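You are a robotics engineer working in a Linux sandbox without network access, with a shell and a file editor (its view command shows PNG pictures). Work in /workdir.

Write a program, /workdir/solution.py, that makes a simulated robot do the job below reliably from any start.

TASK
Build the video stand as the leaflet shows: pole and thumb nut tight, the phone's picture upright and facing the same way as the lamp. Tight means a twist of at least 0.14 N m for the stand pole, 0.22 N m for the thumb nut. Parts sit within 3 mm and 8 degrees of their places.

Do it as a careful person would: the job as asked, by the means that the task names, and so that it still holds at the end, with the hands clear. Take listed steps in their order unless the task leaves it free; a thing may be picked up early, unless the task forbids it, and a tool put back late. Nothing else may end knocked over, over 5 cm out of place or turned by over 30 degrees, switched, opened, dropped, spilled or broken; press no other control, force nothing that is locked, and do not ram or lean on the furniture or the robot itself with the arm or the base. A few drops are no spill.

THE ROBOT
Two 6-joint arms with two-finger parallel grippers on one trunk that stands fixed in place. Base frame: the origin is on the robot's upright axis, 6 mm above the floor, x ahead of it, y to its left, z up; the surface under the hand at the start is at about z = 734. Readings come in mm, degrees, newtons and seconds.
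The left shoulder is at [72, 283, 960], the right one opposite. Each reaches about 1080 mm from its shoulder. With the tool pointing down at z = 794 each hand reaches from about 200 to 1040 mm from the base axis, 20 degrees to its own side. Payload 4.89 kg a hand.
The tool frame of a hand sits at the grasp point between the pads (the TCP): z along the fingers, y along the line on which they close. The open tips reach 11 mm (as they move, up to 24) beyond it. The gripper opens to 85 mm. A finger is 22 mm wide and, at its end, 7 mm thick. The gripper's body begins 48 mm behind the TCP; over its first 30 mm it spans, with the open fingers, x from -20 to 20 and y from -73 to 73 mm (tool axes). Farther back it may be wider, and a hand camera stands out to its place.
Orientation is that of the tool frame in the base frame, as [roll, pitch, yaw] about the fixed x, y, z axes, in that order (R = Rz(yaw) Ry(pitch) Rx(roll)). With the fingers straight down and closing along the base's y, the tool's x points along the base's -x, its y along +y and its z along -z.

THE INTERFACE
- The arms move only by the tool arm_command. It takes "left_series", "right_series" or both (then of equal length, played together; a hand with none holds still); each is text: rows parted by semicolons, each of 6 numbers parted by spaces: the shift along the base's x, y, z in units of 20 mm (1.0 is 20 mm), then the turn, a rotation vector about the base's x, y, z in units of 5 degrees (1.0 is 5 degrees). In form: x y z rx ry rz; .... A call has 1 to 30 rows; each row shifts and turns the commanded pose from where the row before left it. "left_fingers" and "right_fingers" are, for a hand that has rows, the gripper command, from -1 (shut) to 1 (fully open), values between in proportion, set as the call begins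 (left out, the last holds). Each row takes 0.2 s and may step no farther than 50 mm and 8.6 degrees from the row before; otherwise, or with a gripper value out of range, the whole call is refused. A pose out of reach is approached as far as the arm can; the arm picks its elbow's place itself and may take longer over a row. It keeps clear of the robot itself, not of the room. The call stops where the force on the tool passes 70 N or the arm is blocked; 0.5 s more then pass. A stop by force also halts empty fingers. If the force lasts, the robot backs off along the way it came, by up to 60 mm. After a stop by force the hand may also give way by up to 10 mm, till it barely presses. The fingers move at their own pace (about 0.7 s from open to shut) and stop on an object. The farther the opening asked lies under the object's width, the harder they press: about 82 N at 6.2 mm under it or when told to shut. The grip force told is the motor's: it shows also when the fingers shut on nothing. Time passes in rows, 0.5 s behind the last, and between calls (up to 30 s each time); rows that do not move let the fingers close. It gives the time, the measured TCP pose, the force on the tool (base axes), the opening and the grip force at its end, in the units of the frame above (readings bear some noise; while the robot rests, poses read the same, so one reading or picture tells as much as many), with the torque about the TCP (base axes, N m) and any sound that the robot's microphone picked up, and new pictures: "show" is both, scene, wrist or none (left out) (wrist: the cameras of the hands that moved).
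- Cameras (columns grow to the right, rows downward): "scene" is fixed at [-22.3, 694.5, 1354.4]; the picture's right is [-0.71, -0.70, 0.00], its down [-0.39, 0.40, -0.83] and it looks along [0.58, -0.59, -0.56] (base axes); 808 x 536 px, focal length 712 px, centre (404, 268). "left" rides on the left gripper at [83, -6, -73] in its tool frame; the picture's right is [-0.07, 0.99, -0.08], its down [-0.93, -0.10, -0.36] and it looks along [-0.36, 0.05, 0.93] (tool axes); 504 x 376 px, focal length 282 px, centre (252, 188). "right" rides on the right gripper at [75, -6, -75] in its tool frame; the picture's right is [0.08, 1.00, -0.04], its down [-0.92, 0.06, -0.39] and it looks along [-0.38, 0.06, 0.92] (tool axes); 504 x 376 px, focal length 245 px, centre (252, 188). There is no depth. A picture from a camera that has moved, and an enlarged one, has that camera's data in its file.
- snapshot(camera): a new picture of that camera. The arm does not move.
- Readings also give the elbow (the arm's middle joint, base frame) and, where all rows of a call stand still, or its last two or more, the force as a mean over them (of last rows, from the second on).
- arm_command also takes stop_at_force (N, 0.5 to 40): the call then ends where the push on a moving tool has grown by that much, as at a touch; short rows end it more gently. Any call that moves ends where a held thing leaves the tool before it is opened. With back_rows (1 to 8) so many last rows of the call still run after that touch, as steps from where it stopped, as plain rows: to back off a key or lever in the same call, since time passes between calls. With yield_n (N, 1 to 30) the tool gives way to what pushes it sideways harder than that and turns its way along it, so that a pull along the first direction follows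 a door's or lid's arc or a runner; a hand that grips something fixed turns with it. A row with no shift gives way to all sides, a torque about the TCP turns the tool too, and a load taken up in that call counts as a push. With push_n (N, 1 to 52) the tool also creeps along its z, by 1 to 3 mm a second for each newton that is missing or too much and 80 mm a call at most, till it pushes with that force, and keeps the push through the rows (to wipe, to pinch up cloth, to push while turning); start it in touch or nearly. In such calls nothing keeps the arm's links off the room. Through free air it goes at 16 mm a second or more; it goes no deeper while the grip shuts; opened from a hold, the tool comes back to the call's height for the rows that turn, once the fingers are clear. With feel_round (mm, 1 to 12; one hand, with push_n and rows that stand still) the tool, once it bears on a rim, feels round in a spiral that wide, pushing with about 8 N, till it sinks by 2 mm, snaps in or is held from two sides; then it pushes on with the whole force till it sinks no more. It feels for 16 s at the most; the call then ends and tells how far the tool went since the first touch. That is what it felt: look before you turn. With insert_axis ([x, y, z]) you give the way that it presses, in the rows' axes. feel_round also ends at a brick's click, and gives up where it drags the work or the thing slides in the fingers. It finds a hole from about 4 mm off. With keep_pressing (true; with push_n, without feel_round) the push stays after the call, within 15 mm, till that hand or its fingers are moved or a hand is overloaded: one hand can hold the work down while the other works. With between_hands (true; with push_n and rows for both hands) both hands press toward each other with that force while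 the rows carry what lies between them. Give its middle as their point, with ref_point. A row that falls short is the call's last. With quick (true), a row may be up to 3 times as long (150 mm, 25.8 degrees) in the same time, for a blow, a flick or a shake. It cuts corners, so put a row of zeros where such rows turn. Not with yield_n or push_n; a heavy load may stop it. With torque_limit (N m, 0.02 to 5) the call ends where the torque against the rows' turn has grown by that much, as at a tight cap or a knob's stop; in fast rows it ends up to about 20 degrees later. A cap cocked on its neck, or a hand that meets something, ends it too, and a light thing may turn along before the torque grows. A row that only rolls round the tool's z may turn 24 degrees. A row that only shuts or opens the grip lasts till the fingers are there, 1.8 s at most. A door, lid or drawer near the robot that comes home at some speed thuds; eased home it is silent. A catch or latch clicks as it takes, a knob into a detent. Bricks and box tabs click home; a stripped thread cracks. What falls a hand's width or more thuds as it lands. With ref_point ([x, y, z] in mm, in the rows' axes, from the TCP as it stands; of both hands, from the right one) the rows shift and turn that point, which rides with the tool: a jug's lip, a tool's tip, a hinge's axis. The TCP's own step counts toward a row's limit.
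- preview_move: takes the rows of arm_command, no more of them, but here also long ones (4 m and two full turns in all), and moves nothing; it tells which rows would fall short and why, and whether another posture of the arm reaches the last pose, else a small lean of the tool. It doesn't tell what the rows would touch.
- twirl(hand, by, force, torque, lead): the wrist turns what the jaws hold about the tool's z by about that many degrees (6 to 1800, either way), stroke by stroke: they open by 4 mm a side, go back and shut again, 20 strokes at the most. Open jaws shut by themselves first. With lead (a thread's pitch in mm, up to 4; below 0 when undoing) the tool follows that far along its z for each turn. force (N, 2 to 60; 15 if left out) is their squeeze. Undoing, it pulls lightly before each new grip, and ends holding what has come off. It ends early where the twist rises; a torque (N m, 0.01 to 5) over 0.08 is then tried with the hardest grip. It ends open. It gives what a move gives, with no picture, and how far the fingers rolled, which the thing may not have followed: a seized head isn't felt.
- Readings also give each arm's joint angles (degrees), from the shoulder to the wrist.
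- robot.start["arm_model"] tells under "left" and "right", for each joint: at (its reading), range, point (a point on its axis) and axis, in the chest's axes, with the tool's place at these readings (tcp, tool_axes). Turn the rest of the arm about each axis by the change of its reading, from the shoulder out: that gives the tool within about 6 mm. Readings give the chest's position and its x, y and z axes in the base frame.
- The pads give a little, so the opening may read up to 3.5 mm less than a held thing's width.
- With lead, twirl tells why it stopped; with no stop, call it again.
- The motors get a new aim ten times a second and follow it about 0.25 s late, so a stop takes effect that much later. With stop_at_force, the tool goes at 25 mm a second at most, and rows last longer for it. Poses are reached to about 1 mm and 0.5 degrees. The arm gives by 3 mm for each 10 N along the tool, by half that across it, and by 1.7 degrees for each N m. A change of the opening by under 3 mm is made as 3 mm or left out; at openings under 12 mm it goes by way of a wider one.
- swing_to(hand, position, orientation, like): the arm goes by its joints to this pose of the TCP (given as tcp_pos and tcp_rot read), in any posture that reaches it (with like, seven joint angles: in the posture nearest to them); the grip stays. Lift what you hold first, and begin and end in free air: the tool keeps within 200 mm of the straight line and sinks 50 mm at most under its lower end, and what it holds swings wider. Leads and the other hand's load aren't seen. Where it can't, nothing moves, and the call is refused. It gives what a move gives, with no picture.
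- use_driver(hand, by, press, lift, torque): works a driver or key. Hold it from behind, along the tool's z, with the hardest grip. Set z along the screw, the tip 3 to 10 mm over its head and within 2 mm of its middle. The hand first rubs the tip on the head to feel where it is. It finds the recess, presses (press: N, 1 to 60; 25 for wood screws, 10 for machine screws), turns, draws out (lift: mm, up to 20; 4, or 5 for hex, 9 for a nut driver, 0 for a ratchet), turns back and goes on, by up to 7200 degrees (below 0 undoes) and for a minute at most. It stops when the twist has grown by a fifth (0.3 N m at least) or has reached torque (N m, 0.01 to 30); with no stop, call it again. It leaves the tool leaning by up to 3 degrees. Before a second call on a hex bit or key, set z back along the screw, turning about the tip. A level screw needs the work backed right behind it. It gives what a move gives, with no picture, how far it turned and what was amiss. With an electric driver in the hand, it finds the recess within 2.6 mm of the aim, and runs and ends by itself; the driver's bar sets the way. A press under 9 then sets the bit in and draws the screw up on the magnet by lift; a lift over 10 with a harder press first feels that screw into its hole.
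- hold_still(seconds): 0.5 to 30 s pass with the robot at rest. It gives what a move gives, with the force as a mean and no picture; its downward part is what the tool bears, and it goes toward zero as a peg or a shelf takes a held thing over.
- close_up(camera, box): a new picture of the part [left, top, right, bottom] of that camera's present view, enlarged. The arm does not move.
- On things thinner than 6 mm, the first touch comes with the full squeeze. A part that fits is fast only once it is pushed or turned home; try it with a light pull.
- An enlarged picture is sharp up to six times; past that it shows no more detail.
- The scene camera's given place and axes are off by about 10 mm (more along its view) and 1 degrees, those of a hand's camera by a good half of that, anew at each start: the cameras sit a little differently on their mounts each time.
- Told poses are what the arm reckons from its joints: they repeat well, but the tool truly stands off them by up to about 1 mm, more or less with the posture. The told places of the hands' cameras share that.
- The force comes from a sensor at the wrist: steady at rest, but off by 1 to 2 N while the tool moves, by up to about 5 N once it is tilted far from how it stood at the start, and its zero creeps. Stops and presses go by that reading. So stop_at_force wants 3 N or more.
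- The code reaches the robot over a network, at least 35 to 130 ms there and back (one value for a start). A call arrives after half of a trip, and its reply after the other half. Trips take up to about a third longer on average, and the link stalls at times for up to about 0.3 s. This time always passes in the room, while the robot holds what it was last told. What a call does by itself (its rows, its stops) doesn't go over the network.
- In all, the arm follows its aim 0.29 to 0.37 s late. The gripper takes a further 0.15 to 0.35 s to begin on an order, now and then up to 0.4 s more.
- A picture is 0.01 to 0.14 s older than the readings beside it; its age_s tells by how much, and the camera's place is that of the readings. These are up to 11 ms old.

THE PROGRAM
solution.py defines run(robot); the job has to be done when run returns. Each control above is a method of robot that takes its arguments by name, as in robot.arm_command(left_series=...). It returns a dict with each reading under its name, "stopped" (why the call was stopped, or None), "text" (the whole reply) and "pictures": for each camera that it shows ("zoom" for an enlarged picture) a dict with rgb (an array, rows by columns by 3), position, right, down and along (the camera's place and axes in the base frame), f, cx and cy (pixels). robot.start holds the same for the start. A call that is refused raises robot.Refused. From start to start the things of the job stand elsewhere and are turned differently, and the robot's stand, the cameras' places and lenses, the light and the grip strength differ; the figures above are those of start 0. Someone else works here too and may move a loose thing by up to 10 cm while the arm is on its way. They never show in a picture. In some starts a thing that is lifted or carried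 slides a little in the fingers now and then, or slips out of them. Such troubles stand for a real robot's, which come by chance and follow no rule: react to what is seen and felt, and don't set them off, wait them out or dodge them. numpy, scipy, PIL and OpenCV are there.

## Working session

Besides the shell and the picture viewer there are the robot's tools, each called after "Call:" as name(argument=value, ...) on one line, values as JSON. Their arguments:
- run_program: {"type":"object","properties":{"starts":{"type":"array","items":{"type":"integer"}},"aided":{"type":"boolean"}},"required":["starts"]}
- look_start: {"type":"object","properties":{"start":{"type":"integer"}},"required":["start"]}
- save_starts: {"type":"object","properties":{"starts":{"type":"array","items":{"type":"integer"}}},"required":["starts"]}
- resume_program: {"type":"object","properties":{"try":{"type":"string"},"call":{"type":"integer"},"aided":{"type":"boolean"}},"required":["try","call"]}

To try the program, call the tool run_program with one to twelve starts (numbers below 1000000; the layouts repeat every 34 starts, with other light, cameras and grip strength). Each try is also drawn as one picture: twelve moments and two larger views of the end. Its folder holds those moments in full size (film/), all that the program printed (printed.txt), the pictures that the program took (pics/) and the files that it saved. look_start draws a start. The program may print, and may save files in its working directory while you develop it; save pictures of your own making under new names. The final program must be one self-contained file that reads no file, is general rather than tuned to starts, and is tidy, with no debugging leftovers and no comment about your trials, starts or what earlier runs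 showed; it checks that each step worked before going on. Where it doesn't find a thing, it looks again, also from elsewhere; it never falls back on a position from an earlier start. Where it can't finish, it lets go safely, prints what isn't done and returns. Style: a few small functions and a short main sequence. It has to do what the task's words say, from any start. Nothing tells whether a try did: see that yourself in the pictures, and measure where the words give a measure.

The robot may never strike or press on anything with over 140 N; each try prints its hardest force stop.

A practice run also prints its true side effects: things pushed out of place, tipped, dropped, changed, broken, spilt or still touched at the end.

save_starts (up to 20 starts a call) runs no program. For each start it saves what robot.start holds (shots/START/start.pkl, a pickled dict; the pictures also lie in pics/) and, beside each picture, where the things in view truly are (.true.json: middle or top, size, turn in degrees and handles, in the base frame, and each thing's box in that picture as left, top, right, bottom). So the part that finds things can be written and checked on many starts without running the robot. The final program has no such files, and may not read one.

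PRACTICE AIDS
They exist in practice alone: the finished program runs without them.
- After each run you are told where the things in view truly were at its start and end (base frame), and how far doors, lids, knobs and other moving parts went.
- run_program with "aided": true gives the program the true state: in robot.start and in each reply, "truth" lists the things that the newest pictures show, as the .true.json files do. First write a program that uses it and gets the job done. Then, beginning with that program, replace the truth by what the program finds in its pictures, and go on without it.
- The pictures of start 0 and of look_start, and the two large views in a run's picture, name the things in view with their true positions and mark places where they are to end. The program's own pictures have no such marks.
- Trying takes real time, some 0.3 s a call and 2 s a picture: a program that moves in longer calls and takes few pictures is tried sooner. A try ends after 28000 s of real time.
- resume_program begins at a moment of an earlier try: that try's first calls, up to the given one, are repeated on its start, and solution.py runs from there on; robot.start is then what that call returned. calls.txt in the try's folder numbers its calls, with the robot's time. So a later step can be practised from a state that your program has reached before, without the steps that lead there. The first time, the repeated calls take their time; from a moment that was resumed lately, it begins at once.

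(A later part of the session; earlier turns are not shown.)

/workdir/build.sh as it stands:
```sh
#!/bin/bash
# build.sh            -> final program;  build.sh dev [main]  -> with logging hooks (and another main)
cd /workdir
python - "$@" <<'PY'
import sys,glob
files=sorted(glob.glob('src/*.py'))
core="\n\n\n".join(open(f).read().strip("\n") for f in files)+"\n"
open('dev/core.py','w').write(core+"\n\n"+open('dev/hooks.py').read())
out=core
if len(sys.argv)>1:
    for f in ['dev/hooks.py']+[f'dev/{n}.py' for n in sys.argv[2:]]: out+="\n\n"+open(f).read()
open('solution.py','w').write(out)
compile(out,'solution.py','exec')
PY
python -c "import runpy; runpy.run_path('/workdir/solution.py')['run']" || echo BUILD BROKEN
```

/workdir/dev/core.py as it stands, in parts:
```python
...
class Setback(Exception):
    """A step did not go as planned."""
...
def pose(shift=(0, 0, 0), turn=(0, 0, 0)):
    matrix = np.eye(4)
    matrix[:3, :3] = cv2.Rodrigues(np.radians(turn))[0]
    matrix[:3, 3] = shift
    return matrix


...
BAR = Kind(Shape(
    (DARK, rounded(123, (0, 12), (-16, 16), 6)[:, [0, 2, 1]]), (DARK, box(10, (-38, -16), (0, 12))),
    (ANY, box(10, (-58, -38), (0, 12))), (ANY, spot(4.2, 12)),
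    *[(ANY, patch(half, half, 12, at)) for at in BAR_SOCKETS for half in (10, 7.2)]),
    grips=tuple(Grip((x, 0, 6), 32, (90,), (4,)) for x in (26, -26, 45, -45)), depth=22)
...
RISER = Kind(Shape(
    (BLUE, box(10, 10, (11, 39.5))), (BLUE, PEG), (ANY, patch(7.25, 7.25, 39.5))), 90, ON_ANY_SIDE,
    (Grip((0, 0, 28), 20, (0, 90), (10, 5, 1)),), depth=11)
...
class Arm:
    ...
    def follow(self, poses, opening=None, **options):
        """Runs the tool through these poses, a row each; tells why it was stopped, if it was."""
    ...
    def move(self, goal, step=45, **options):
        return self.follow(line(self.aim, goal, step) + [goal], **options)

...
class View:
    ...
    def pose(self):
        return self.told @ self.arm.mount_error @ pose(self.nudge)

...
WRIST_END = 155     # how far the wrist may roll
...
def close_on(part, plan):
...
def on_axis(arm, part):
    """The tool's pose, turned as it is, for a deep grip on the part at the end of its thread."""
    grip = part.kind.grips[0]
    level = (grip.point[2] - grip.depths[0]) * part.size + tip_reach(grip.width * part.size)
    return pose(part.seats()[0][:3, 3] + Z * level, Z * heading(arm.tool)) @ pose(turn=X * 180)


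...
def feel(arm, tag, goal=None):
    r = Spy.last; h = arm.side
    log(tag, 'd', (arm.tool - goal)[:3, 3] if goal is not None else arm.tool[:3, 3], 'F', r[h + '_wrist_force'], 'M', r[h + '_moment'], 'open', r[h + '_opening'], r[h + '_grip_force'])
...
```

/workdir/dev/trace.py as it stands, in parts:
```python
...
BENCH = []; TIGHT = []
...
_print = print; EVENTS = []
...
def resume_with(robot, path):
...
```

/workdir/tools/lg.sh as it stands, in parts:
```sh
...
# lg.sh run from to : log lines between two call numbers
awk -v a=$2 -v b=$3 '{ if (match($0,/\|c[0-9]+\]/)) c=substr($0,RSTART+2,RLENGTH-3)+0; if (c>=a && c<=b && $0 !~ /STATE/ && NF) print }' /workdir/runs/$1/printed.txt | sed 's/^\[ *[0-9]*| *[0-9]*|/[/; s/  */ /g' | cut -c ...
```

```bash
cd /workdir && grep -n "pull\|caught\|start roll\|lowered" runs/029_start1/printed.txt | cut -c1-200; for s in 1 21 3 10 16; do grep -n "pull\|caught\|start roll" runs/028_start$s/printed.txt | cut -c1-170; done; grep -n "holder" runs/030_start5/printed.txt | grep -v "lambda" | cut -c1-200 | head -40; grep -n "lowered" runs/030_start5/printed.txt | cut -c1-200
```

```text
13:[  523|   4|c236]    lowered 9.5 d [-0.6 -0.3  9.5] F [-0.1, -0.1, 0.9] M [0.03, -0.03, -0.01] open 30.0 54.6
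14:[  523|   4|c236]    start roll -16 lean 0.2
15:[  548|   4|c241]      pull False d [-0.3  1.2 -0.9] F [0.5, 0.5, 0.1] M [-0.05, 0.06, -0.02] open 30.0 54.7
16:[  548|   4|c241]    caught False rise 15.4 roll 155 d [ 1.6  4.6 17.1] F [0.5, 0.5, 0.1] M [-0.05, 0.06, -0.02] open 30.0 54.7
24:[  577|   5|c254]    lowered 8.6 d [ 0.4 -0.2  8.6] F [-0.1, -0.3, 1.4] M [-0.04, -0.04, 0.01] open 28.5 55.0
25:[  577|   5|c254]    start roll -15 lean 1.5
26:[  617|   5|c259]      pull True d [ 0.   0.1 -7. ] F [-3.5, 0.3, 1.4] M [0.04, 0.15, -0.01] open 28.5 55.2
27:[  619|   5|c260]    caught True rise 8.1 roll 154 d [-0.8  0.9  9.2] F [-5.8, 2.9, 2.9] M [0.08, 0.17, -0.01] open 28.5 54.4
43:EVENTS c242 uncaught c326 Stopped: enough. Not fitted:
30:[  498| 140|c128]    start roll -6 lean 0.1
192:[ 1358| 176|c504]    start roll -3 lean 0.4
30:[  460| 121|c124]    start roll -15 lean 1.0
71:[  766| 127|c226]    start roll -6 lean 0.5
30:[  443| 120|c122]    start roll -2 lean 0.2
71:[  816| 127|c233]    start roll -31 lean 0.1
30:[  478| 128|c128]    start roll 0 lean 0.4
71:[  811| 135|c234]    start roll -6 lean 0.8
32:[  524| 138|c169]    start roll -18 lean 0.8
73:[  879| 144|c271]    start roll -34 lean 0.3
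133:[ 1287| 126|c389] ===== microphone holder
134:[ 1287| 126|c389] STATE microphone_holder
135:[ 1296| 127|c395]    sight microphone holder 2 views [-0.3  0.8 -0.2 -4.5  0. ]
136:[ 1298| 129|c395] grasp microphone holder right cost 1.2 w 27.8 lean 0/0 err [-0.3  0.8 -0.2 -4.5  0. ]
137:[ 1304| 130|c399]    fit grasp microphone holder 0.56 moved [ 0.1 -0.  -0.2] [0. 0. 1.]
144:[ 1332| 131|c413]    fit measure microphone holder 0.46 moved [-0. -0. -0.] [-0.   0.  -0.5] microphone's riser 0.52 moved [-0.5  0.1 -0.2] [-0.   0.   0.1]
151:[ 1348| 132|c423]    fit measure microphone holder 0.46 moved [-0.1 -0.   0. ] [-0.   0.  -0.6] microphone's riser 0.51 moved [0.1 0.2 0.2] [-0.   0.   0.1]
158:[ 1365| 133|c433]    fit measure microphone holder 0.47 moved [-0.1 -0.1  0. ] [-0.1  0.1  1. ] microphone's riser 0.50 moved [-0.1 -0.  -0.2] [-0.   0.  -0.1]
165:[ 1384| 134|c445]    fit measure microphone holder 0.46 moved [-0. -0. -0.] [-0.   0.1 -0.3] microphone's riser 0.49 moved [ 0.2 -0.  -0. ] [-0.   0.   0.1]
172:[ 1400| 135|c454]    fit measure microphone holder 0.47 moved [-0.1 -0.  -0. ] [-0.   0.1 -0.9] microphone's riser 0.51 moved [-0.5 -0.   0.1] [-0.   0.  -0.1]
179:[ 1418| 136|c466]    fit measure microphone holder 0.47 moved [-0. -0. -0.] [-0.   0.1  0.4] microphone's riser 0.49 moved [ 0.3 -0.1 -0.1] [-0.   0.  -0.1]
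181:Trying again: the microphone holder did not go in.
182:[ 1431| 136|c472] set_down microphone holder [473.1 113.7 756.4] tilt 0
188:[ 1445| 137|c479]    fit measure microphone holder 0.51 moved [ 0. -0.  0.] [-0.  -0.1 -0. ]
191:[ 1475| 139|c499]    sight microphone holder 2 views [-0.  -0.1 -0.1  3.2  0. ]
192:[ 1478| 142|c499] grasp microphone holder left cost 1.4 w 27.8 lean 0/0 err [-0.  -0.1 -0.1  3.2  0. ]
193:[ 1483| 142|c503]    fit grasp microphone holder 0.55 moved [-0.1 -0.4  0. ] [-0.  -0.  -0.4]
200:[ 1507| 143|c517]    fit measure microphone holder 0.48 moved [-0.  0.  0.] [0.  0.  0.5] microphone's riser 0.43 moved [0.4 0.2 0.1] [-0.  0.  0.]
207:[ 1527| 144|c527]    fit measure microphone holder 0.51 moved [-0.1  0.   0.1] [0.  0.1 0.9] microphone's riser 0.45 moved [0.1 0.  0. ] [-0.  0.  0.]
209:[ 1542| 144|c533]    fit sits microphone holder 0.52 moved [-0.4  0.2  0.1] [ 0.1 -0.1 -1.6] microphone's riser 0.42 moved [-0.1  0.3 -0. ] [-0.   0.  -0.1]
210:The microphone holder is in its place.
237:[ 1635| 149|c592]    fit measure microphone 0.44 moved [-0.1  0.  -0.1] [-0.   0.1 -0.3] microphone holder 0.48 moved [-0.2  0.4 -0.5] [-0.  -0.  -0.1]
239:[ 1651| 149|c601]    fit sits microphone 0.64 moved [-0.2  0.1  0. ] [-0.   0.3  0.5] microphone holder 0.48 moved [-0.  -0.   0.1] [-0. -0. -0.]
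334:EVENTS c472 the microphone holder did not go in. c613 the amber diffuser is no longer where it was.
18:[  394| 108|c98]    lowered 0.9 d [-0.6  0.2  0.9] F [-0.1, -2.6, 4.6] M [-0.1, -0.58, -0.38] open 25.6 74.1
29:[  442| 111|c128]    lowered 5.2 d [-0.4  0.3  5.2] F [-0.7, 0.6, 0.3] M [-0.07, -0.06, 0.02] open 25.6 74.0
57:[  765| 115|c206]    lowered 0.4 d [0.2 0.1 0.4] F [-0.5, 0.7, 0.9] M [-0.09, -0.04, 0.02] open 32.0 55.2
72:[  821| 118|c237]    lowered 6.4 d [-0.2 -0.1  6.4] F [-0.3, -0.2, -0.5] M [0.03, -0.02, 0.02] open 31.6 73.6
100:[ 1177| 121|c319]    lowered 0.1 d [ 0.4 -0.   0.1] F [-0.3, -0.1, 0.9] M [0.03, -0.03, 0.03] open 20.0 57.0
115:[ 1229| 123|c351]    lowered 0.3 d [ 0.3 -0.2  0.3] F [0.3, -0.6, 0.4] M [0.1, -0.02, 0.0] open 20.0 54.9
130:[ 1283| 126|c385]    lowered 0.1 d [-0.4  0.5  0.2] F [0.3, 0.1, 0.7] M [-0.02, 0.03, 0.04] open 17.2 57.0
145:[ 1339| 131|c416]    lowered 8.1 d [0.1 0.7 8.1] F [0.7, -0.6, 0.7] M [0.09, 0.1, 0.0] open 27.6 44.4
152:[ 1356| 132|c426]    lowered 8.1 d [-0.1  0.3  8.1] F [1.1, -0.2, 0.4] M [0.03, 0.08, 0.0] open 27.6 44.6
159:[ 1374| 133|c438]    lowered 8.7 d [ 0.2 -0.   8.7] F [0.2, -0.4, 0.5] M [0.08, 0.06, 0.0] open 27.6 44.6
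166:[ 1391| 134|c447]    lowered 8.6 d [-0.5 -0.   8.6] F [0.6, -0.4, 1.5] M [0.08, 0.0, 0.0] open 27.6 44.5
173:[ 1409| 135|c459]    lowered 8.5 d [0.7 0.2 8.5] F [0.4, -0.8, 0.7] M [0.02, 0.12, 0.01] open 27.6 44.2
180:[ 1428| 136|c471]    lowered 8.6 d [0.7 0.  8.6] F [0.0, -0.1, 0.5] M [0.03, 0.01, 0.01] open 27.6 44.2
189:[ 1455| 137|c484]    lowered 1.1 d [-1.1  0.4  1.1] F [0.8, -0.7, 0.4] M [0.08, 0.1, 0.0] open 27.6 44.3
201:[ 1516| 143|c520]    lowered 8.2 d [ 0.2 -0.1  8.2] F [0.4, 0.7, 0.8] M [-0.07, 0.04, 0.03] open 27.2 43.4
208:[ 1537| 144|c529]    lowered -0.5 d [-0.2  0.1 -0.5] F [0.4, 0.0, 1.0] M [0.0, 0.04, 0.03] open 27.2 43.7
223:[ 1596| 146|c563]    lowered -0.3 d [-0.4  0.1 -0.3] F [0.2, 0.4, 2.1] M [-0.01, 0.05, 0.04] open 69.6 56.6
238:[ 1647| 149|c597]    lowered -0.1 d [-0.  -0.2 -0.1] F [0.6, -0.8, 0.7] M [0.08, 0.05, 0.01] open 19.6 44.7
258:[ 1730| 153|c646]    lowered 0.5 d [-0.1  0.2  0.5] F [0.8, -0.5, 1.0] M [0.03, 0.11, 0.01] open 2.8 68.2
273:[ 1791| 156|c680]    lowered 0.2 d [ 0.5 -0.   0.3] F [0.8, -0.5, 2.1] M [0.01, 0.04, 0.02] open 35.6 57.6
288:[ 1931| 159|c712]    lowered -2.7 d [-0.2  0.3 -2.8] F [0.7, -0.8, 2.0] M [0.08, 0.1, 0.0] open 29.2 0.7
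308:[ 2044| 164|c765]    lowered -0.1 d [ 0.5  0.5 -0.1] F [0.9, -1.0, 0.7] M [0.11, 0.09, -0.01] open 8.4 38.2
```

```bash
cd /workdir; for s in 5 6 7 12; do echo == $s; grep -n "TRUE d foot.*ss bar\|snug\|twirl\|Mz" runs/030_start$s/printed.txt | sed 's/ t0 \[[0-9., ]*\]//g; s/\.0//g' | cut -c1-200; grep VERDICT runs/030_start$s/printed.txt; done
```

```text
== 5
35:[  572| 111|c141]    < twirl ['hand', 'by', 'force', 'torque', 'lead'] fingers rolled: 900 | strokes: 6
36:[  644| 111|c142]    < twirl ['hand', 'by', 'force', 'torque', 'lead'] fingers rolled: 362 | strokes: 5 | stopped: the twist at the wrist rose to the torque asked for
37:[  644| 111|c142]    snug roll -19 d [-0.2  0.7  1.4] F [-0.4, 0.7, 0] M [-09, -07, 0] open 38 0.1
38:[  645| 111|c143]    TRUE d foot [557, 7, 771] y-23; d pole [557, 7, 816] y-27; ss bar [431, 24, 763] y100; mb nut [351, 213, 765] y120;
40:[  684| 111|c162]    Mz 13 15 14 15 15 16 18 17 17 16 19 18 17 18 19 61
41:[  685| 111|c163]    TRUE d foot [557, 7, 771] y-24; d pole [557, 7, 816] y-42; ss bar [431, 24, 763] y100; mb nut [352, 213, 765] y120;
78:[  942| 118|c250]    < twirl ['hand', 'by', 'force', 'torque', 'lead'] fingers rolled: 900 | strokes: 6
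79:[ 1044| 118|c251]    < twirl ['hand', 'by', 'force', 'torque', 'lead'] fingers rolled: 847 | strokes: 7 | stopped: the twist at the wrist rose to the torque asked for
80:[ 1044| 118|c251]    snug roll 55 d [ 0.1 -0.1  1.4] F [-0.2, 0.8, -0.1] M [-0.11, -03, 04] open 46.8 0
81:[ 1046| 118|c252]    TRUE d foot [557, 7, 771] y-24; d pole [557, 7, 816] y-29; ss bar [544, 23, 840] y-139; mb nut [557, 7, 854] y-3;
83:[ 1098| 119|c275]    Mz 13 15 15 14 17 16 18 18 17 18 17 17 17 17 30 32 35 32 35 45
84:[ 1099| 119|c276]    TRUE d foot [558, 7, 771] y-25; d pole [558, 7, 816] y-43; ss bar [548, 26, 840] y-152; mb nut [558, 7, 854] y-23;
[ 2100| 169|c800] VERDICT OK | creen 2.2/0 yaw 0 yaw 0 turns [-25.0, -43.0, -23.0] were [[-25.0, -43.0, -23.0]]
== 6
35:[  576| 123|c142]    < twirl ['hand', 'by', 'force', 'torque', 'lead'] fingers rolled: 900 | strokes: 6
36:[  628| 123|c143]    < twirl ['hand', 'by', 'force', 'torque', 'lead'] fingers rolled: 201 | strokes: 4 | stopped: the twist at the wrist rose to the torque asked for
37:[  628| 123|c143]    snug roll 7 d [-1.3  1.2  3.2] F [-0.2, -0.4, 0.1] M [06, -01, -01] open 36.5 0.2
38:[  630| 123|c144]    TRUE d foot [636, -17, 763] y-61; d pole [636, -17, 806] y-26; ss bar [524, -37, 756] y96; mb nut [776, 251, 746] y-80;
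40:[  662| 123|c159]    Mz 13 12 14 15 14 14 12 12 13 13 15 49
41:[  662| 123|c160]    TRUE d foot [636, -17, 763] y-61; d pole [636, -17, 806] y-37; ss bar [524, -37, 756] y96; mb nut [776, 251, 746] y-80;
87:[ 1045| 138|c318]    < twirl ['hand', 'by', 'force', 'torque', 'lead'] fingers rolled: 900 | strokes: 6
88:[ 1146| 138|c319]    < twirl ['hand', 'by', 'force', 'torque', 'lead'] fingers rolled: 900 | strokes: 6
89:[ 1220| 138|c320]    < twirl ['hand', 'by', 'force', 'torque', 'lead'] fingers rolled: 406 | strokes: 5 | stopped: the twist at the wrist rose to the torque asked for
90:[ 1220| 138|c320]    snug roll -35 d [-0.2 -0.2  2.4] F [-0.1, -0.7, 0.6] M [08, 01, 0] open 43.1 0
91:[ 1221| 138|c321]    TRUE d foot [636, -17, 763] y-61; d pole [636, -17, 806] y-25; ss bar [619, -5, 830] y-123; mb nut [636, -17, 843] y61;
93:[ 1269| 138|c342]    Mz 11 12 13 14 15 16 16 15 15 15 15 13 12 21 31 33 34 43
94:[ 1270| 138|c343]    TRUE d foot [636, -17, 763] y-61; d pole [636, -17, 806] y-38; ss bar [622, -2, 830] y-136; mb nut [636, -17, 843] y44;
[ 2181| 178|c809] VERDICT OK | yaw 1 yaw 0 turns [-61.0, -37.0, 44.0] were [[-61.0, -38.0, 44.0]]
== 7
36:[  578| 115|c165]    < twirl ['hand', 'by', 'force', 'torque', 'lead'] fingers rolled: 900 | strokes: 6
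37:[  640| 115|c166]    < twirl ['hand', 'by', 'force', 'torque', 'lead'] fingers rolled: 362 | strokes: 5 | stopped: the twist at the wrist rose to the torque asked for
38:[  640| 115|c166]    snug roll -13 d [ 0.8 -1.2  1.8] F [0.7, -0.5, 0.1] M [08, 09, -01] open 35.5 0
39:[  641| 115|c167]    TRUE d foot [533, 126, 759] y67; d pole [533, 126, 801] y11; ss bar [428, 46, 752] y-79; mb nut [323, 82, 743] y33;
41:[  663| 115|c180]    Mz 8 8 8 9 8 10 11 10 10 27
42:[  664| 115|c181]    TRUE d foot [533, 126, 759] y67; d pole [533, 126, 801] y2; ss bar [428, 46, 752] y-79; mb nut [323, 82, 743] y33;
79:[  925| 122|c272]    < twirl ['hand', 'by', 'force', 'torque', 'lead'] fingers rolled: 900 | strokes: 6
80:[ 1013| 122|c273]    < twirl ['hand', 'by', 'force', 'torque', 'lead'] fingers rolled: 900 | strokes: 6
81:[ 1093| 122|c274]    < twirl ['hand', 'by', 'force', 'torque', 'lead'] fingers rolled: 498 | strokes: 5 | stopped: the twist at the wrist rose to the torque asked for
82:[ 1093| 122|c274]    snug roll 61 d [-0.1  1.1  7.8] F [0.8, -0.6, 0.1] M [07, 0.1, 01] open 41.1 0.3
83:[ 1094| 122|c275]    TRUE d foot [533, 127, 759] y66; d pole [533, 127, 801] y2; ss bar [515, 121, 824] y-74; mb nut [533, 127, 837] y65;
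85:[ 1118| 122|c287]    Mz 11 17 24 32 30 34 32 35 37
86:[ 1118| 122|c288]    TRUE d foot [533, 127, 759] y65; d pole [533, 127, 801] y0; ss bar [515, 122, 824] y-75; mb nut [533, 127, 837] y57;
[ 1967| 163|c713] VERDICT OK | yaw 0 yaw 0 turns [65.0, 0.0, 57.0] were [[65.0, 0.0, 57.0]]
== 12
35:[  591| 126|c136]    < twirl ['hand', 'by', 'force', 'torque', 'lead'] fingers rolled: 900 | strokes: 6
36:[  641| 126|c137]    < twirl ['hand', 'by', 'force', 'torque', 'lead'] fingers rolled: 181 | strokes: 4 | stopped: the twist at the wrist rose to the torque asked for
37:[  641| 126|c137]    snug roll -9 d [ 0.5 -0.3  4.1] F [-0.4, 0.7, -0.4] M [-09, -06, -01] open 36 0.1
38:[  643| 126|c138]    TRUE d foot [581, 58, 769] y-83; d pole [581, 58, 812] y19; ss bar [469, 61, 761] y-79; mb nut [602, 293, 763] y-41;
40:[  668| 126|c150]    Mz 9 9 9 9 8 10 10 19 48
41:[  669| 126|c151]    TRUE d foot [581, 58, 769] y-83; d pole [581, 58, 812] y12; ss bar [469, 61, 761] y-79; mb nut [602, 293, 763] y-41;
78:[  908| 132|c235]    < twirl ['hand', 'by', 'force', 'torque', 'lead'] fingers rolled: 900 | strokes: 6
79:[ 1014| 132|c236]    < twirl ['hand', 'by', 'force', 'torque', 'lead'] fingers rolled: 849 | strokes: 7 | stopped: the twist at the wrist rose to the torque asked for
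80:[ 1014| 132|c236]    snug roll 88 d [-0.3  0.2  3.1] F [-0.5, 0.7, -0.3] M [-09, -07, -01] open 45.6 0.1
81:[ 1015| 132|c237]    TRUE d foot [581, 59, 769] y-83; d pole [581, 59, 812] y12; ss bar [564, 69, 835] y-119; mb nut [581, 59, 849] y146;
83:[ 1025| 132|c242]    Mz 18 45
84:[ 1026| 132|c243]    TRUE d foot [581, 59, 769] y-84; d pole [581, 59, 811] y12; ss bar [564, 69, 835] y-120; mb nut [581, 59, 849] y145;
[ 2104| 202|c763] VERDICT OK | yaw 0 yaw 0 turns [-84.0, 12.0, 145.0] were [[-84.0, 12.0, 145.0]]
```

```bash
cd /workdir && sed -n 274,280p runs/030_start7/calls.txt | cut -c1-260; sed -n 166,171p runs/030_start7/calls.txt | cut -c1-260; cat dev/main_x.py; sed -n 1,60p dev/hooks.py | cut -c1-220
```

```text
274 738.8 s twirl
275 738.8 s snapshot
276 739.9 s arm_command
277 741.3 s arm_command
278 742.3 s arm_command
279 743.4 s arm_command
280 744.4 s arm_command
166 373.2 s twirl
167 373.3 s snapshot
168 374.3 s arm_command
169 375.8 s arm_command
170 376.8 s arm_command
171 377.8 s arm_command
_i = install
def install(b, p):
    if p.kind is STOP: raise Setback('enough')
    _i(b, p)
STOP = RISER
_m2 = Arm.move
def _mo2(arm, goal, step=45, **o):
    r = _m2(arm, goal, step, **o)
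    if step == 0.8: feel(arm, '     pull %s' % bool(r), goal)
    return r
Arm.move = _mo2
_low = lower; N = [0]
def lower(arm, target, depth):
    N[0] += 1
    return _low(arm, pose(arm.tool[:3, 1] * 4 * (N[0] == 1)) @ target, depth)
def run(robot): resume_with(robot, '/workdir/runs/028_start1/state_thumb_nut.pkl')
# ================================================================ dev hooks
import time, pickle, os, sys, json
np.set_printoptions(precision=1, suppress=True, linewidth=220)
T0 = time.time()
def log(*a): print(f"[{time.time()-T0:5.0f}|{time.process_time():4.0f}|c{Spy.n}]", *a, flush=True)
class Spy:
    n = 0; truth = {}; last = None
    def __init__(s, robot):
        s._r = robot; s.Refused = robot.Refused; s.start = dict(robot.start); s.note(robot.start)
    def note(s, r):
        ts = r.get('truth') or []
        for name in {t['name'] for t in ts}:
            new = [t for t in ts if t['name'] == name]
            if name == 'riser' and len(new) == 1:
                old = Spy.truth.get(name, [])
                old = sorted(old, key=lambda t: -norm(np.subtract(t['centre'], new[0]['centre'])))[:1]
                new += [t for t in old if norm(np.subtract(t['centre'], new[0]['centre'])) > 15]
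            Spy.truth[name] = new
    def __getattr__(s, name):
        def call(**kw):
            r = getattr(s._r, name)(**kw); Spy.n += 1; s.note(r); Spy.last = r if 'left_moment' in r else Spy.last
            if name not in ('close_up', 'snapshot'):
                extra = [l for l in r['text'].split('\n') if l and not l.startswith(('t:', 'left_', 'right_', 'chest', 'left joints allow', 'right joints allow', 'truth')) and 'stops so far' not in l]
                extra = [l.replace('the force on the tool changed by as much as was asked', 'touch').replace("; the commanded pose now lies on the row's line, as far along as the tool got", '') for l in extra]
                if extra and not (len(extra) == 1 and extra[0].endswith('touch')): log('   <', name, [k for k in kw if 'series' not in k], ' | '.join(extra)[:400])
            return r
        return call
def pack(views):
    return [dict(side=v.arm.side, told=v.told, focal=v.focal, centre=v.centre, grain=v.grain, white=v.arm.white, mount_error=v.arm.mount_error,
                 png=cv2.imencode('.png', v.image)[1], hands=[(OPENING.get(id(s), 85), f) for s, f in v.hands]) for v in views]
OPENING = {}
_hand_shape = hand_shape
def hand_shape(*o):
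    s = _hand_shape(*o); OPENING[id(s)] = o[0]; return s
def slim(start):
    st = dict(start); st['pictures'] = {k: dict(v, rgb=None) for k, v in start['pictures'].items()}; return st
def overlay(view, things, others=(), zoom=1, colour=(0, 255, 255)):
    im = cv2.resize(view.image[..., ::-1], None, fx=zoom, fy=zoom, interpolation=cv2.INTER_CUBIC)
    for t in things:
        if t.pose is None or not view.covers(t): continue
        pts = put(t.frame, t.shape.seen_edges(put(inv(t.frame), view.eye), 900)[0])
        pts = pts[view.shows(pts, [o for o in others if o.name != t.name])]
        for u in ((view.project(pts) + .5) * zoom - .5).round().astype(int): im[u[1], u[0]] = colour
    return im
def true_of(thing, truth=None):
    name = 'riser' if 'riser' in thing.name else {'leaflet': 'video stand leaflet', 'work board': 'beige work board'}.get(thing.name, thing.name)
    ts = (truth or Spy.truth).get(name)
    return min(ts, key=lambda t: norm(t['centre'] - thing.middle)) if ts else None
def error_of(thing, truth=None):
    t = true_of(thing, truth)
    if t is None: return None
    d = thing.middle - t['centre']; sym = thing.kind.symmetry; tilt = angle_between(thing.pose[:3, 2], Z)
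    dy = 0 if sym == ROUND or t.get('tilt', 0) > 10 else (heading(thing.pose) - t['yaw'] + sym / 2) % sym - sym / 2
    return np.r_[d, dy, tilt - t.get('tilt', 0)]
def save_state(bench, tag):
    d = dict(call=Spy.n, start=slim(bench.robot.start), things=[(t.pose, t.size, t.fitted) for t in (bench.board, bench.leaflet, *bench.parts)],
             arms=[dict({k: v for k, v in vars(a).items() if k not in ('robot', 'load')}, load=a.load and bench.parts.index(a.load)) for a in bench.arms])
    pickle.dump(d, open(f'state_{tag}.pkl', 'wb')); log('STATE', tag)
def load_state(robot, path):
    d = pickle.load(open(path, 'rb')); robot.start = d['start']; bench = Bench(robot); Spy.n = d['call']
```

```bash
cd /workdir && grep -n "grasp thumb\|grasp stand pole" runs/030_start{5,7}/printed.txt | cut -c1-160; grep -n "def truly" -A8 dev/hooks.py | cut -c1-240;  grep -n "def feel" -A4 dev/hooks.py | cut -c1-240
```

```text
runs/030_start5/printed.txt:8:[  354| 107|c77] grasp stand pole right cost 14.6 w 25.8 lean 33/60 err [-0.1  0.4  0.3  0.   0. ]
runs/030_start5/printed.txt:9:[  360| 107|c81]    fit grasp stand pole 0.56 moved [0.2 0.1 0.2] [-0.  -0.  -0.1]
runs/030_start5/printed.txt:20:[  411| 110|c107] grasp stand pole left cost 0.3 w 25.8 lean 0/0 err [-0.4  0.3 -0.   0.   0. ]
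runs/030_start5/printed.txt:21:[  415| 110|c111]    fit grasp stand pole 0.55 moved [ 0.2 -0.  -0.2] [-0.  -0.   0.1]
runs/030_start5/printed.txt:63:[  785| 117|c218] grasp thumb nut left cost 1.6 w 30.8 lean 0/0 err [-0.6  0.4  0.6  0.   0. ]
runs/030_start5/printed.txt:64:[  790| 117|c222]    fit grasp thumb nut 0.60 moved [-0.7  0.1  0.8] [-0.  -0.  -0.8]
runs/030_start7/printed.txt:9:[  376| 111|c101] grasp stand pole left cost 11.1 w 24.3 lean 33/60 err [0.3 0.  0.8 0.  0. ]
runs/030_start7/printed.txt:10:[  385| 111|c106]    fit grasp stand pole 0.56 moved [-0.3 -0.3  0.4] [ 0. -0.  0.]
runs/030_start7/printed.txt:21:[  434| 113|c134] grasp stand pole left cost 0.0 w 24.3 lean 0/0 err [0.7 0.2 0.7 0.  0. ]
runs/030_start7/printed.txt:22:[  440| 114|c138]    fit grasp stand pole 0.57 moved [ 0.2 -0.5  0.6] [ 0.  -0.   0.9]
runs/030_start7/printed.txt:64:[  761| 121|c236] grasp thumb nut left cost 1.6 w 29.0 lean 0/0 err [ 0.4 -0.4  0.5  0.   0. ]
runs/030_start7/printed.txt:65:[  767| 121|c240]    fit grasp thumb nut 0.55 moved [-0.5 -0.3  1.4] [ 0.  -0.  -0.8]
79:def truly(bench, *things):
80-    bench.robot.snapshot(camera='scene')
81-    log('   TRUE', *[f"{t.name[-6:]} {u['centre']} y{u.get('yaw')} t{u.get('tilt')} {u.get('foot_top_z', u.get('top_z'))};" for t in things for u in [true_of(t)] if u])
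67:def feel(arm, tag, goal=None):
68-    r = Spy.last; h = arm.side
69-    log(tag, 'd', (arm.tool - goal)[:3, 3] if goal is not None else arm.tool[:3, 3], 'F', r[h + '_wrist_force'], 'M', r[h + '_moment'], 'open', r[h + '_opening'], r[h + '_grip_force'])
70-_fit = fit; SHOT = [0]
71-def fit(groups, views, others, reaches, *a, **k):
```

```bash
cd /workdir && cat > dev/main_x.py <<'EOF'
def run(robot):
    def yaws():
        t = {x['name']: x for x in robot.snapshot(camera='scene')['truth']}
        return [t[n].get('yaw') if n in t else None for n in ('stand foot', 'stand pole', 'cross bar', 'thumb nut')]
    def steps(sign, push, n, limit):
        out = []
        for i in range(n):
            r = robot.arm_command(left_series=f"0 0 0 0 0 {-0.2*sign}; 0 0 0 0 0 0", push_n=push)
            out.append('%d' % round(100 * r['left_moment'][2]))
            if i % 6 == 5: out.append(str([int(y) for y in yaws() if y is not None]).replace(' ', ''))
            if abs(r['left_moment'][2]) > limit: break
        _print(sign, push, ' '.join(out), yaws(), 'z %.1f F %.0f' % (r['left_tcp_pos'][2], r['left_wrist_force'][2]))
    _print(yaws())
    steps(1, 16, 12, 0.5); steps(-1, 16, 24, 0.7); steps(1, 8, 30, 0.5); steps(-1, 8, 24, 0.7); steps(1, 28, 30, 0.7)
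EOF
./build.sh dev trace main_x
```

```text
(no output)
```

Call:
resume_program(try="030_start7", call=287, aided=true)

```text
start 7: the program ran to its end; ended at 873 s after 140 calls; force stops 0; side effects: vr nut is still touched; picture: runs/031_start7/film.png
truly, at the start (base frame, mm): stand foot middle [533.0, 127.0, 759.0], turned 53.0 degrees; cross bar middle [428.0, 46.0, 752.0], turned -79.0 degrees; riser middle [280.0, 343.0, 754.0], turned -137.0 degrees; riser middle [641.0, 30.0, 765.0], turned 94.0 degrees; phone cradle middle [521.0, 298.0, 761.0], turned -26.0 degrees; demo phone middle [638.0, -115.0, 776.0], turned 103.0 degrees; video lamp middle [345.0, 229.0, 774.0], turned -114.0 degrees; amber diffuser middle [438.0, -99.0, 773.0], turned -77.0 degrees; lamp battery middle [714.0, -68.0, 762.0], turned -51.0 degrees; microphone holder middle [521.0, -171.0, 763.0], turned -78.0 degrees; microphone middle [613.0, -256.0, 765.0], turned 167.0 degrees; windscreen middle [382.0, -174.0, 752.0]; stand pole middle [686.0, 273.0, 747.0], turned 59.0 degrees; thumb nut middle [323.0, 82.0, 743.0], turned 33.0 degrees; beige work board middle [502.0, 78.0, 747.0], turned -77.0 degrees; video stand leaflet middle [849.0, 152.0, 868.0], turned -76.0 degrees
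truly, at the end (base frame, mm): stand foot middle [534.0, 126.0, 759.0], turned 64.0 degrees; cross bar middle [516.0, 122.0, 824.0], turned -77.0 degrees; riser middle [280.0, 343.0, 754.0], turned -137.0 degrees; riser middle [642.0, 30.0, 765.0], turned 94.0 degrees; phone cradle middle [521.0, 298.0, 761.0], turned -26.0 degrees; demo phone middle [638.0, -115.0, 776.0], turned 103.0 degrees; video lamp middle [345.0, 229.0, 774.0], turned -115.0 degrees; amber diffuser middle [439.0, -98.0, 773.0], turned -77.0 degrees; lamp battery middle [714.0, -68.0, 762.0], turned -51.0 degrees; microphone holder middle [522.0, -171.0, 763.0], turned -78.0 degrees; microphone middle [613.0, -256.0, 765.0], turned 167.0 degrees; windscreen middle [382.0, -174.0, 752.0]; stand pole middle [534.0, 126.0, 801.0], turned -1.0 degrees; beige work board middle [503.0, 78.0, 747.0], turned -77.0 degrees; video stand leaflet middle [849.0, 152.0, 868.0], turned -76.0 degrees
[65.0, 0.0, -75.0, None]
1 16 37 37 40 39 47 40 [65,0,-76] 46 45 48 52 [65.0, 0.0, -76.0, None] z 861.1 F 16
-1 16 5 -10 -9 -11 -9 -12 [65,4,-71] -9 -9 -9 -9 -9 -9 [65,10,-66] -8 -8 -7 -8 -7 -5 [65,16,-60] -6 -6 -6 -4 -3 -3 [65,22,-54] [65.0, 22.0, -54.0, None] z 861.1 F 17
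1 8 4 4 4 4 5 4 [65,16,-59] 6 6 6 8 9 10 [65,10,-65] 9 8 10 10 9 9 [65,4,-71] 10 10 9 9 11 46 [65,0,-76] 38 49 45 53 [64.0, -1.0, -77.0, None] z 861.0 F 6
-1 8 3 -10 -11 -9 -11 -10 [64,4,-72] -11 -9 -9 -10 -10 -8 [64,9,-66] -8 -7 -8 -6 -7 -6 [64,15,-60] -7 -6 -4 -5 -4 -4 [64,21,-54] [64.0, 21.0, -54.0, None] z 861.1 F 7
1 28 5 5 4 5 6 6 [64,16,-60] 6 6 6 7 7 8 [64,10,-66] 7 9 8 9 9 10 [64,4,-72] 11 11 11 11 17 43 [64,-1,-77] 57 55 52 57 59 59 [64,-1,-77] [64.0, -1.0, -77.0, None] z 861.0 F 28
```

```bash
cd /workdir && cat > dev/main_x.py <<'EOF'
def run(robot):
    def yaws():
        t = {x['name']: x for c in ('scene', 'left') for x in robot.snapshot(camera=c)['truth']}
        return str([int(t[n].get('yaw')) if n in t else None for n in ('stand foot', 'stand pole', 'cross bar', 'thumb nut')]).replace(' ', '')
    def steps(sign, push, n, limit):
        out = []
        for i in range(n):
            r = robot.arm_command(left_series=f"0 0 0 0 0 {-0.2*sign}; 0 0 0 0 0 0", push_n=push)
            out.append('%d' % round(100 * r['left_moment'][2]))
            if 'sound' in r['text']: out.append([l for l in r['text'].split('\n') if 'sound' in l][0])
            if i % 4 == 3: out.append(yaws())
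            if abs(r['left_moment'][2]) > limit: break
        _print(sign, push, ' '.join(out), yaws(), 'z %.1f F %.0f' % (r['left_tcp_pos'][2], r['left_wrist_force'][2]))
    _print([x for x in robot.snapshot(camera='left')['truth'] if x['name'] == 'thumb nut'])
    _print(yaws())
    steps(1, 16, 8, 0.5); steps(1, 35, 48, 1.3); steps(-1, 16, 8, 0.7)
EOF
./build.sh dev trace main_x
```

```text
(no output)
```

Call:
resume_program(try="030_start7", call=287, aided=true)

```text
start 7: the program ran to its end; ended at 820 s after 105 calls; force stops 0; side effects: vr nut is still touched; picture: runs/032_start7/film.png
truly, at the start (base frame, mm): stand foot middle [533.0, 127.0, 759.0], turned 53.0 degrees; cross bar middle [428.0, 46.0, 752.0], turned -79.0 degrees; riser middle [280.0, 343.0, 754.0], turned -137.0 degrees; riser middle [641.0, 30.0, 765.0], turned 94.0 degrees; phone cradle middle [521.0, 298.0, 761.0], turned -26.0 degrees; demo phone middle [638.0, -115.0, 776.0], turned 103.0 degrees; video lamp middle [345.0, 229.0, 774.0], turned -114.0 degrees; amber diffuser middle [438.0, -99.0, 773.0], turned -77.0 degrees; lamp battery middle [714.0, -68.0, 762.0], turned -51.0 degrees; microphone holder middle [521.0, -171.0, 763.0], turned -78.0 degrees; microphone middle [613.0, -256.0, 765.0], turned 167.0 degrees; windscreen middle [382.0, -174.0, 752.0]; stand pole middle [686.0, 273.0, 747.0], turned 59.0 degrees; thumb nut middle [323.0, 82.0, 743.0], turned 33.0 degrees; beige work board middle [502.0, 78.0, 747.0], turned -77.0 degrees; video stand leaflet middle [849.0, 152.0, 868.0], turned -76.0 degrees
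truly, at the end (base frame, mm): stand foot middle [535.0, 126.0, 759.0], turned 61.0 degrees; cross bar middle [516.0, 121.0, 824.0], turned -74.0 degrees; riser middle [280.0, 343.0, 754.0], turned -137.0 degrees; riser middle [642.0, 30.0, 765.0], turned 94.0 degrees; phone cradle middle [521.0, 298.0, 761.0], turned -26.0 degrees; demo phone middle [638.0, -115.0, 776.0], turned 103.0 degrees; video lamp middle [345.0, 229.0, 774.0], turned -115.0 degrees; amber diffuser middle [439.0, -98.0, 773.0], turned -77.0 degrees; lamp battery middle [714.0, -68.0, 762.0], turned -51.0 degrees; microphone holder middle [522.0, -171.0, 763.0], turned -78.0 degrees; microphone middle [613.0, -256.0, 765.0], turned 167.0 degrees; windscreen middle [382.0, -174.0, 752.0]; stand pole middle [535.0, 126.0, 801.0], turned 2.0 degrees; thumb nut middle [535.0, 126.0, 837.0], turned 9.0 degrees; beige work board middle [503.0, 77.0, 747.0], turned -77.0 degrees; video stand leaflet middle [849.0, 152.0, 868.0], turned -76.0 degrees
[{'name': 'thumb nut', 'centre': [533.0, 127.0, 837.0], 'size': [30.0, 30.0, 15.0], 'yaw': 57.0, 'tilt': 0, 'foot_top_z': [830.0, 845.0]}]
[65,None,-75,57]
1 16 37 36 44 41 [65,None,-76,53] 42 43 44 47 [65,None,-76,49] [65,None,-76,49] z 861.1 F 18
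1 35 48 48 50 54 [65,-1,-76,45] 50 54 59 57 [65,-1,-76,41] 60 59 57 62 [64,-1,-77,37] 65 64 65 63 [64,-1,-77,34] 70 68 72 68 [64,-2,-77,30] 76 74 70 78 [63,-2,-78,26] 75 85 78 79 [63,-2,-78,22] 79 77 88 85 [63,-3,-78,18] 78 89 88 93 [62,-3,-79,14] 82 86 99 95 [62,-3,-79,11] 99 94 96 92 [62,-4,-80,7] 88 97 98 101 [61,-4,-80,3] [61,-4,-80,3] z 861.1 F 33
-1 16 31 -7 -8 -11 [61,-2,-78,6] -10 -10 -9 -10 [61,2,-74,9] [61,2,-74,9] z 861.2 F 16
```

```bash
cd /workdir && for d in runs/*/; do if grep -q " Mz " $d/printed.txt 2>/dev/null; then echo "$d $(grep -o 'k [01]\.[0-9]*' $d/printed.txt | head -1)"; grep " Mz " $d/printed.txt | sed 's/.*Mz//' | cut -c1-150; fi; done 2>/dev/null | head -90
```

```text
runs/026_start0/ k 0.978
 10 9 10 10 10 11 13 47
 9 9 10 9 10 10 11 10 9 9 10 42
runs/026_start1/ k 0.960
 12 11 9 10 13 15 12 12 10 13 17 17 18 16 16 21 24
 2 2 -2 0 1 1 1 0 0 0 1 0 0 1 -1 -1 -2 0 -1 -1 2 0 0 0 2 3 1 2 0 0 0 0 0 -1 -1 -1 0 2 0 1 1 0 -3 0 0
 -1 -1 1 1 -1 1 0 0 1 2 -1 -1 1 -1 -4 -1 0 0 2 1 1 0 1 1 1 2 1 1 0 0 0 2 0 0 1 -1 1 1 2 1 1 1 0 0 2
 -1 -2 0 -1 -1 2 0 1 0 0 2 1 1 1 0 -2 0 0 0 0 2 2 -1 0 -1 2 2 0 1 1 0 1 1 0 2 3 4 3 2 1 1 2 1 1 1
 1 2 0 -2 1 1 4 3 1 1 1 0 -1 2 2 2 -3 2 2 2 1 2 5 2 1 3 4 0 2 0 1 2 1 4 3 3 2 1 0 1 1 0 3 2 4
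 -1 -2 1 0 1 2 2 0 1 1 0 0 -1 1 -2 -4 1 2 2 1 1 0 2 2 2 3 2 1
 0 1 2 1 2 3 2 3 2 2 3 2 1 0 3 -3 4 2 4 1 0 3 2 2 0 2 3 1 2 3 3 2 1 2 0 2 2 1 0 -1 2 4 1 2 1
runs/026_start21/ k 0.987
 16 14 17 18 17 15 18 19 19 19 61
 9 9 4 0 -2 -9 -11 0 10 10 10 11 11 12 14 12 14 14 15 3 15 15 17 18 19 18 15 15 13 28 46
runs/026_start33/ k 0.999
 9 9 10 10 10 9 11 9 11 49
 8 9 9 10 10 9 9 8 9 20 18 16 15 11 10 6 4 4 -3 -7 -5 -3 6 19 25 33 26 34 37
runs/026_start9/ k 0.963
 10 10 10 10 11 10 12 12 11 11 11 12 35
 8 9 8 11 9 12 12 21 24 27 29 27 31 27 30 26 34 35 34 37
runs/028_start1/ k 0.960
 10 10 12 13 14 13 15 14 15 17 17 19 17 15 16 44
 11 13 15 14 16 15 16 17 15 16 15 15 17 15 35 33 36
runs/028_start10/ k 0.942
 11 11 13 15 15 16 17 19 18 17 19 17 18 20 44
 15 15 17 17 17 19 23 23 23 28 25 26 23 24 23 19 16 15 12 10 5 4 -4 -5 0 -1 19 28 29 30 27 36 34 32 34 36 34 38
runs/028_start16/ k 0.995
 14 15 15 15 16 14 14 15 15 15 47
 15 14 15 14 14 22 23 25 26 28 30 31 33 33 35 35 37 41
runs/028_start21/ k 0.986
 15 12 13 13 15 18 18 19 20 20 18 18 18 28
 7 8 0 -2 -4 -8 0 6 8 8 9 10 10 11 9 9 9 14 13 14 14 14 13 17 16 18 18 15 16 17 29 43
runs/028_start3/ k 0.996
 10 8 11 11 14 13 13 13 12 14 17 12 13 15 16 24 75
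 10 12 11 12 12 11 12 11 11 12 11 15 15 14 45
runs/029_start1/ 
 2 1 -2 -8 -9 -13 -5 6 8 9 8 11 12 12 14 15 15 17 18 17 16 19 19 21 21 26 26 23 24 26 31 28 29 29 34 38
runs/030_start11/ k 0.966
 10 11 11 12 11 13 10 11 11 10 12 28
 4 1 4 -2 -2 -5 -6 -7 1 10 10 10 10 11 12 13 11 13 14 14 13 14 13 15 14 14 31 36 39 41
runs/030_start12/ k 0.963
 9 9 9 9 8 10 10 19 48
 18 45
runs/030_start5/ k 0.993
 13 15 14 15 15 16 18 17 17 16 19 18 17 18 19 61
 13 15 15 14 17 16 18 18 17 18 17 17 17 17 30 32 35 32 35 45
runs/030_start6/ k 0.963
 13 12 14 15 14 14 12 12 13 13 15 49
 11 12 13 14 15 16 16 15 15 15 15 13 12 21 31 33 34 43
runs/030_start7/ k 0.937
 8 8 8 9 8 10 11 10 10 27
 11 17 24 32 30 34 32 35 37
```

```bash
cd /workdir
grep -n "STATE cross_bar" runs/030_start7/printed.txt
cat > dev/main_x.py <<'EOF'
_i = install
def install(b, p):
    if p.kind is BAR: return
    if p.kind is RISER: raise Setback('enough')
    _i(b, p)
def tighten(part, plan, torque, push):
    arm, robot = plan.arm, BENCH[0].robot
    def yaws():
        t = {x['name']: x for c in ('scene', arm.side) for x in robot.snapshot(camera=c)['truth']}
        return str([int(t[n].get('yaw')) if n in t else None for n in ('stand foot', 'stand pole', 'thumb nut')] + [t['thumb nut']['foot_top_z']]).replace(' ', '').replace('.0', '')
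    feel(arm, 'snug', on_axis(arm, part))
    arm.move(arm.aim @ pose(turn=Z * min(0, WRIST_END - 100 - arm.roll)))
    close_on(part, plan)
    out = [yaws()]
    for i in range(80):
        arm.follow([arm.aim @ pose(turn=Z)] * 2, push_n=20)
        out.append('%d' % round(100 * arm.moment[2]))
        if i % 8 == 7: out.append(yaws())
        if arm.moment[2] > 0.7: break
    _print('NOBAR', ' '.join(out), yaws())
    raise SystemExit
def run(robot):
    try: resume_with(robot, '/workdir/runs/030_start7/state_cross_bar.pkl')
    except SystemExit: pass
EOF
./build.sh dev trace main_x
```

```text
47:[  687| 116|c196] STATE cross_bar
```

Call:
resume_program(try="030_start7", call=196, aided=true)

```text
start 7: the program ran to its end; ended at 845 s after 185 calls; force stops 0; side effects: vr nut is still touched; picture: runs/033_start7/film.png
truly, at the start (base frame, mm): stand foot middle [533.0, 127.0, 759.0], turned 53.0 degrees; cross bar middle [428.0, 46.0, 752.0], turned -79.0 degrees; riser middle [280.0, 343.0, 754.0], turned -137.0 degrees; riser middle [641.0, 30.0, 765.0], turned 94.0 degrees; phone cradle middle [521.0, 298.0, 761.0], turned -26.0 degrees; demo phone middle [638.0, -115.0, 776.0], turned 103.0 degrees; video lamp middle [345.0, 229.0, 774.0], turned -114.0 degrees; amber diffuser middle [438.0, -99.0, 773.0], turned -77.0 degrees; lamp battery middle [714.0, -68.0, 762.0], turned -51.0 degrees; microphone holder middle [521.0, -171.0, 763.0], turned -78.0 degrees; microphone middle [613.0, -256.0, 765.0], turned 167.0 degrees; windscreen middle [382.0, -174.0, 752.0]; stand pole middle [686.0, 273.0, 747.0], turned 59.0 degrees; thumb nut middle [323.0, 82.0, 743.0], turned 33.0 degrees; beige work board middle [502.0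, 78.0, 747.0], turned -77.0 degrees; video stand leaflet middle [849.0, 152.0, 868.0], turned -76.0 degrees
truly, at the end (base frame, mm): stand foot middle [534.0, 125.0, 759.0], turned 65.0 degrees; cross bar middle [428.0, 46.0, 752.0], turned -79.0 degrees; riser middle [280.0, 343.0, 754.0], turned -137.0 degrees; riser middle [641.0, 30.0, 765.0], turned 94.0 degrees; phone cradle middle [521.0, 298.0, 761.0], turned -26.0 degrees; demo phone middle [638.0, -115.0, 776.0], turned 103.0 degrees; video lamp middle [345.0, 229.0, 774.0], turned -114.0 degrees; amber diffuser middle [439.0, -98.0, 773.0], turned -77.0 degrees; lamp battery middle [714.0, -68.0, 762.0], turned -51.0 degrees; microphone holder middle [522.0, -171.0, 763.0], turned -78.0 degrees; microphone middle [613.0, -256.0, 765.0], turned 167.0 degrees; windscreen middle [382.0, -174.0, 752.0]; stand pole middle [534.0, 125.0, 801.0], turned 0.0 degrees; thumb nut middle [534.0, 125.0, 837.0], turned 78.0 degrees; beige work board middle [503.0, 77.0, 747.0], turned -77.0 degrees; video stand leaflet middle [849.0, 152.0, 868.0], turned -76.0 degrees
 1. ]
[  479|   7|c286]    fit measure thumb nut 0.35 moved [ 0.1  0.1 -0.1] [ 0.  -0.2 -0.1]
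[  487|   7|c291]    lowered 5.1 d [1.  0.1 5.1] F [1.0, -0.4, 0.1] M [0.11, 0.13, -0.01] open 28.1 92.5
[  499|   8|c300]    sight stand foot 2 views [ 0.5 -0.5  1.6  0.   0. ]
[  510|   9|c307]    sight thumb nut 2 views [ 0.6 -0.6  0.8  0.   0. ]
[  511|   9|c307] grasp thumb nut left cost 0.3 w 29.0 lean 0/0 err [ 0.6 -0.6  0.8  0.   0. ]
[  516|  10|c311]    fit grasp thumb nut 0.64 moved [-0.3 -0.1  0.7] [-0.  -0.   1.3]
[  521|  10|c317]    held d [0.  0.3 0.5] F [1.2, -0.6, 0.8] M [0.09, 0.15, 0.01] open 29.2 92.9
[  532|  10|c324]    fit <lambda> thumb nut 0.61 moved [ 0.4 -0.6 -0.8] [-0.3 -0.4  1.7]
[  532|  10|c324]    fit <lambda> thumb nut 0.61 moved [ 0.5 -0.5  5.2] [-0.1 -0.7  1.8]
[  533|  10|c324]    fit <lambda> thumb nut 0.14 moved [-0.2 -0.2 -0.2] [ 0.8  0.9 -0.2]
[  533|  10|c324]    fit <lambda> thumb nut 0.10 moved [ 3.  -2.4  1.3] [-1.4 -1.5 -1.3]
[  533|  10|c324]    fit <lambda> thumb nut 0.04 moved [-2.1 -1.3  0.8] [5.8 6.8 0.2]
[  533|  10|c324]    fit measure thumb nut 0.61 moved [ 0.1 -0.  -0. ] [-0.1 -0.1  1.1] stand pole 0.44 moved [-0.2 -0.3  0.1] [ 0.  -0.   1.2]
[  541|  10|c329]    lowered 8.3 d [-0.5  0.1  8.3] F [-0.3, 0.4, -0.4] M [-0.04, 0.0, 0.02] open 29.2 92.6
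[  541|  10|c329]    start roll 24 lean 0.7 slack -0.6
[  566|  11|c334]      pull d [ 1.6 -0.4 -3.1] F [0.6, -0.1, -10.2] M [0.01, 0.08, 0.0] open 29.2 92.6
[  568|  11|c335]      pull d [ 1.4 -0.2  0. ] F [-0.4, 0.3, -0.6] M [-0.02, 0.09, -0.01] open 29.2 92.9
[  568|  11|c335]    caught True rise 7.8 roll 155 d [1.1 0.2 8.7] F [-0.4, 0.3, -0.6] M [-0.02, 0.09, -0.01] open 29.2 92.9
[  569|  11|c336]    TRUE d pole [534.0, 126.0, 801.0] y25.0 t0 [763.0, 839.0]; mb nut [534.0, 126.0, 845.0] y-94.0 t0 [837.0, 852.0];
[  641|  11|c341]    < twirl ['hand', 'by', 'force', 'torque', 'lead'] fingers rolled: 900.0 | strokes: 6
[  712|  11|c342]    < twirl ['hand', 'by', 'force', 'torque', 'lead'] fingers rolled: 900.0 | strokes: 6
[  772|  11|c343]    < twirl ['hand', 'by', 'force', 'torque', 'lead'] fingers rolled: 494.0 | strokes: 5 | stopped: the twist at the wrist rose to the torque asked for
[  772|  11|c343] snug d [ 1.  -0.2  2.7] F [0.6, -0.4, 0.2] M [0.06, 0.07, -0.02] open 42.8 0.1
NOBAR [66,13,103,[830,845]] 9 9 8 9 10 10 10 10 [66,6,95,[830,845]] 10 11 11 11 18 20 21 22 [66,0,87,[830,845]] 23 25 26 25 26 26 27 25 [66,0,79,[830,845]] 41 102 [65,0,78,[830,845]]
```

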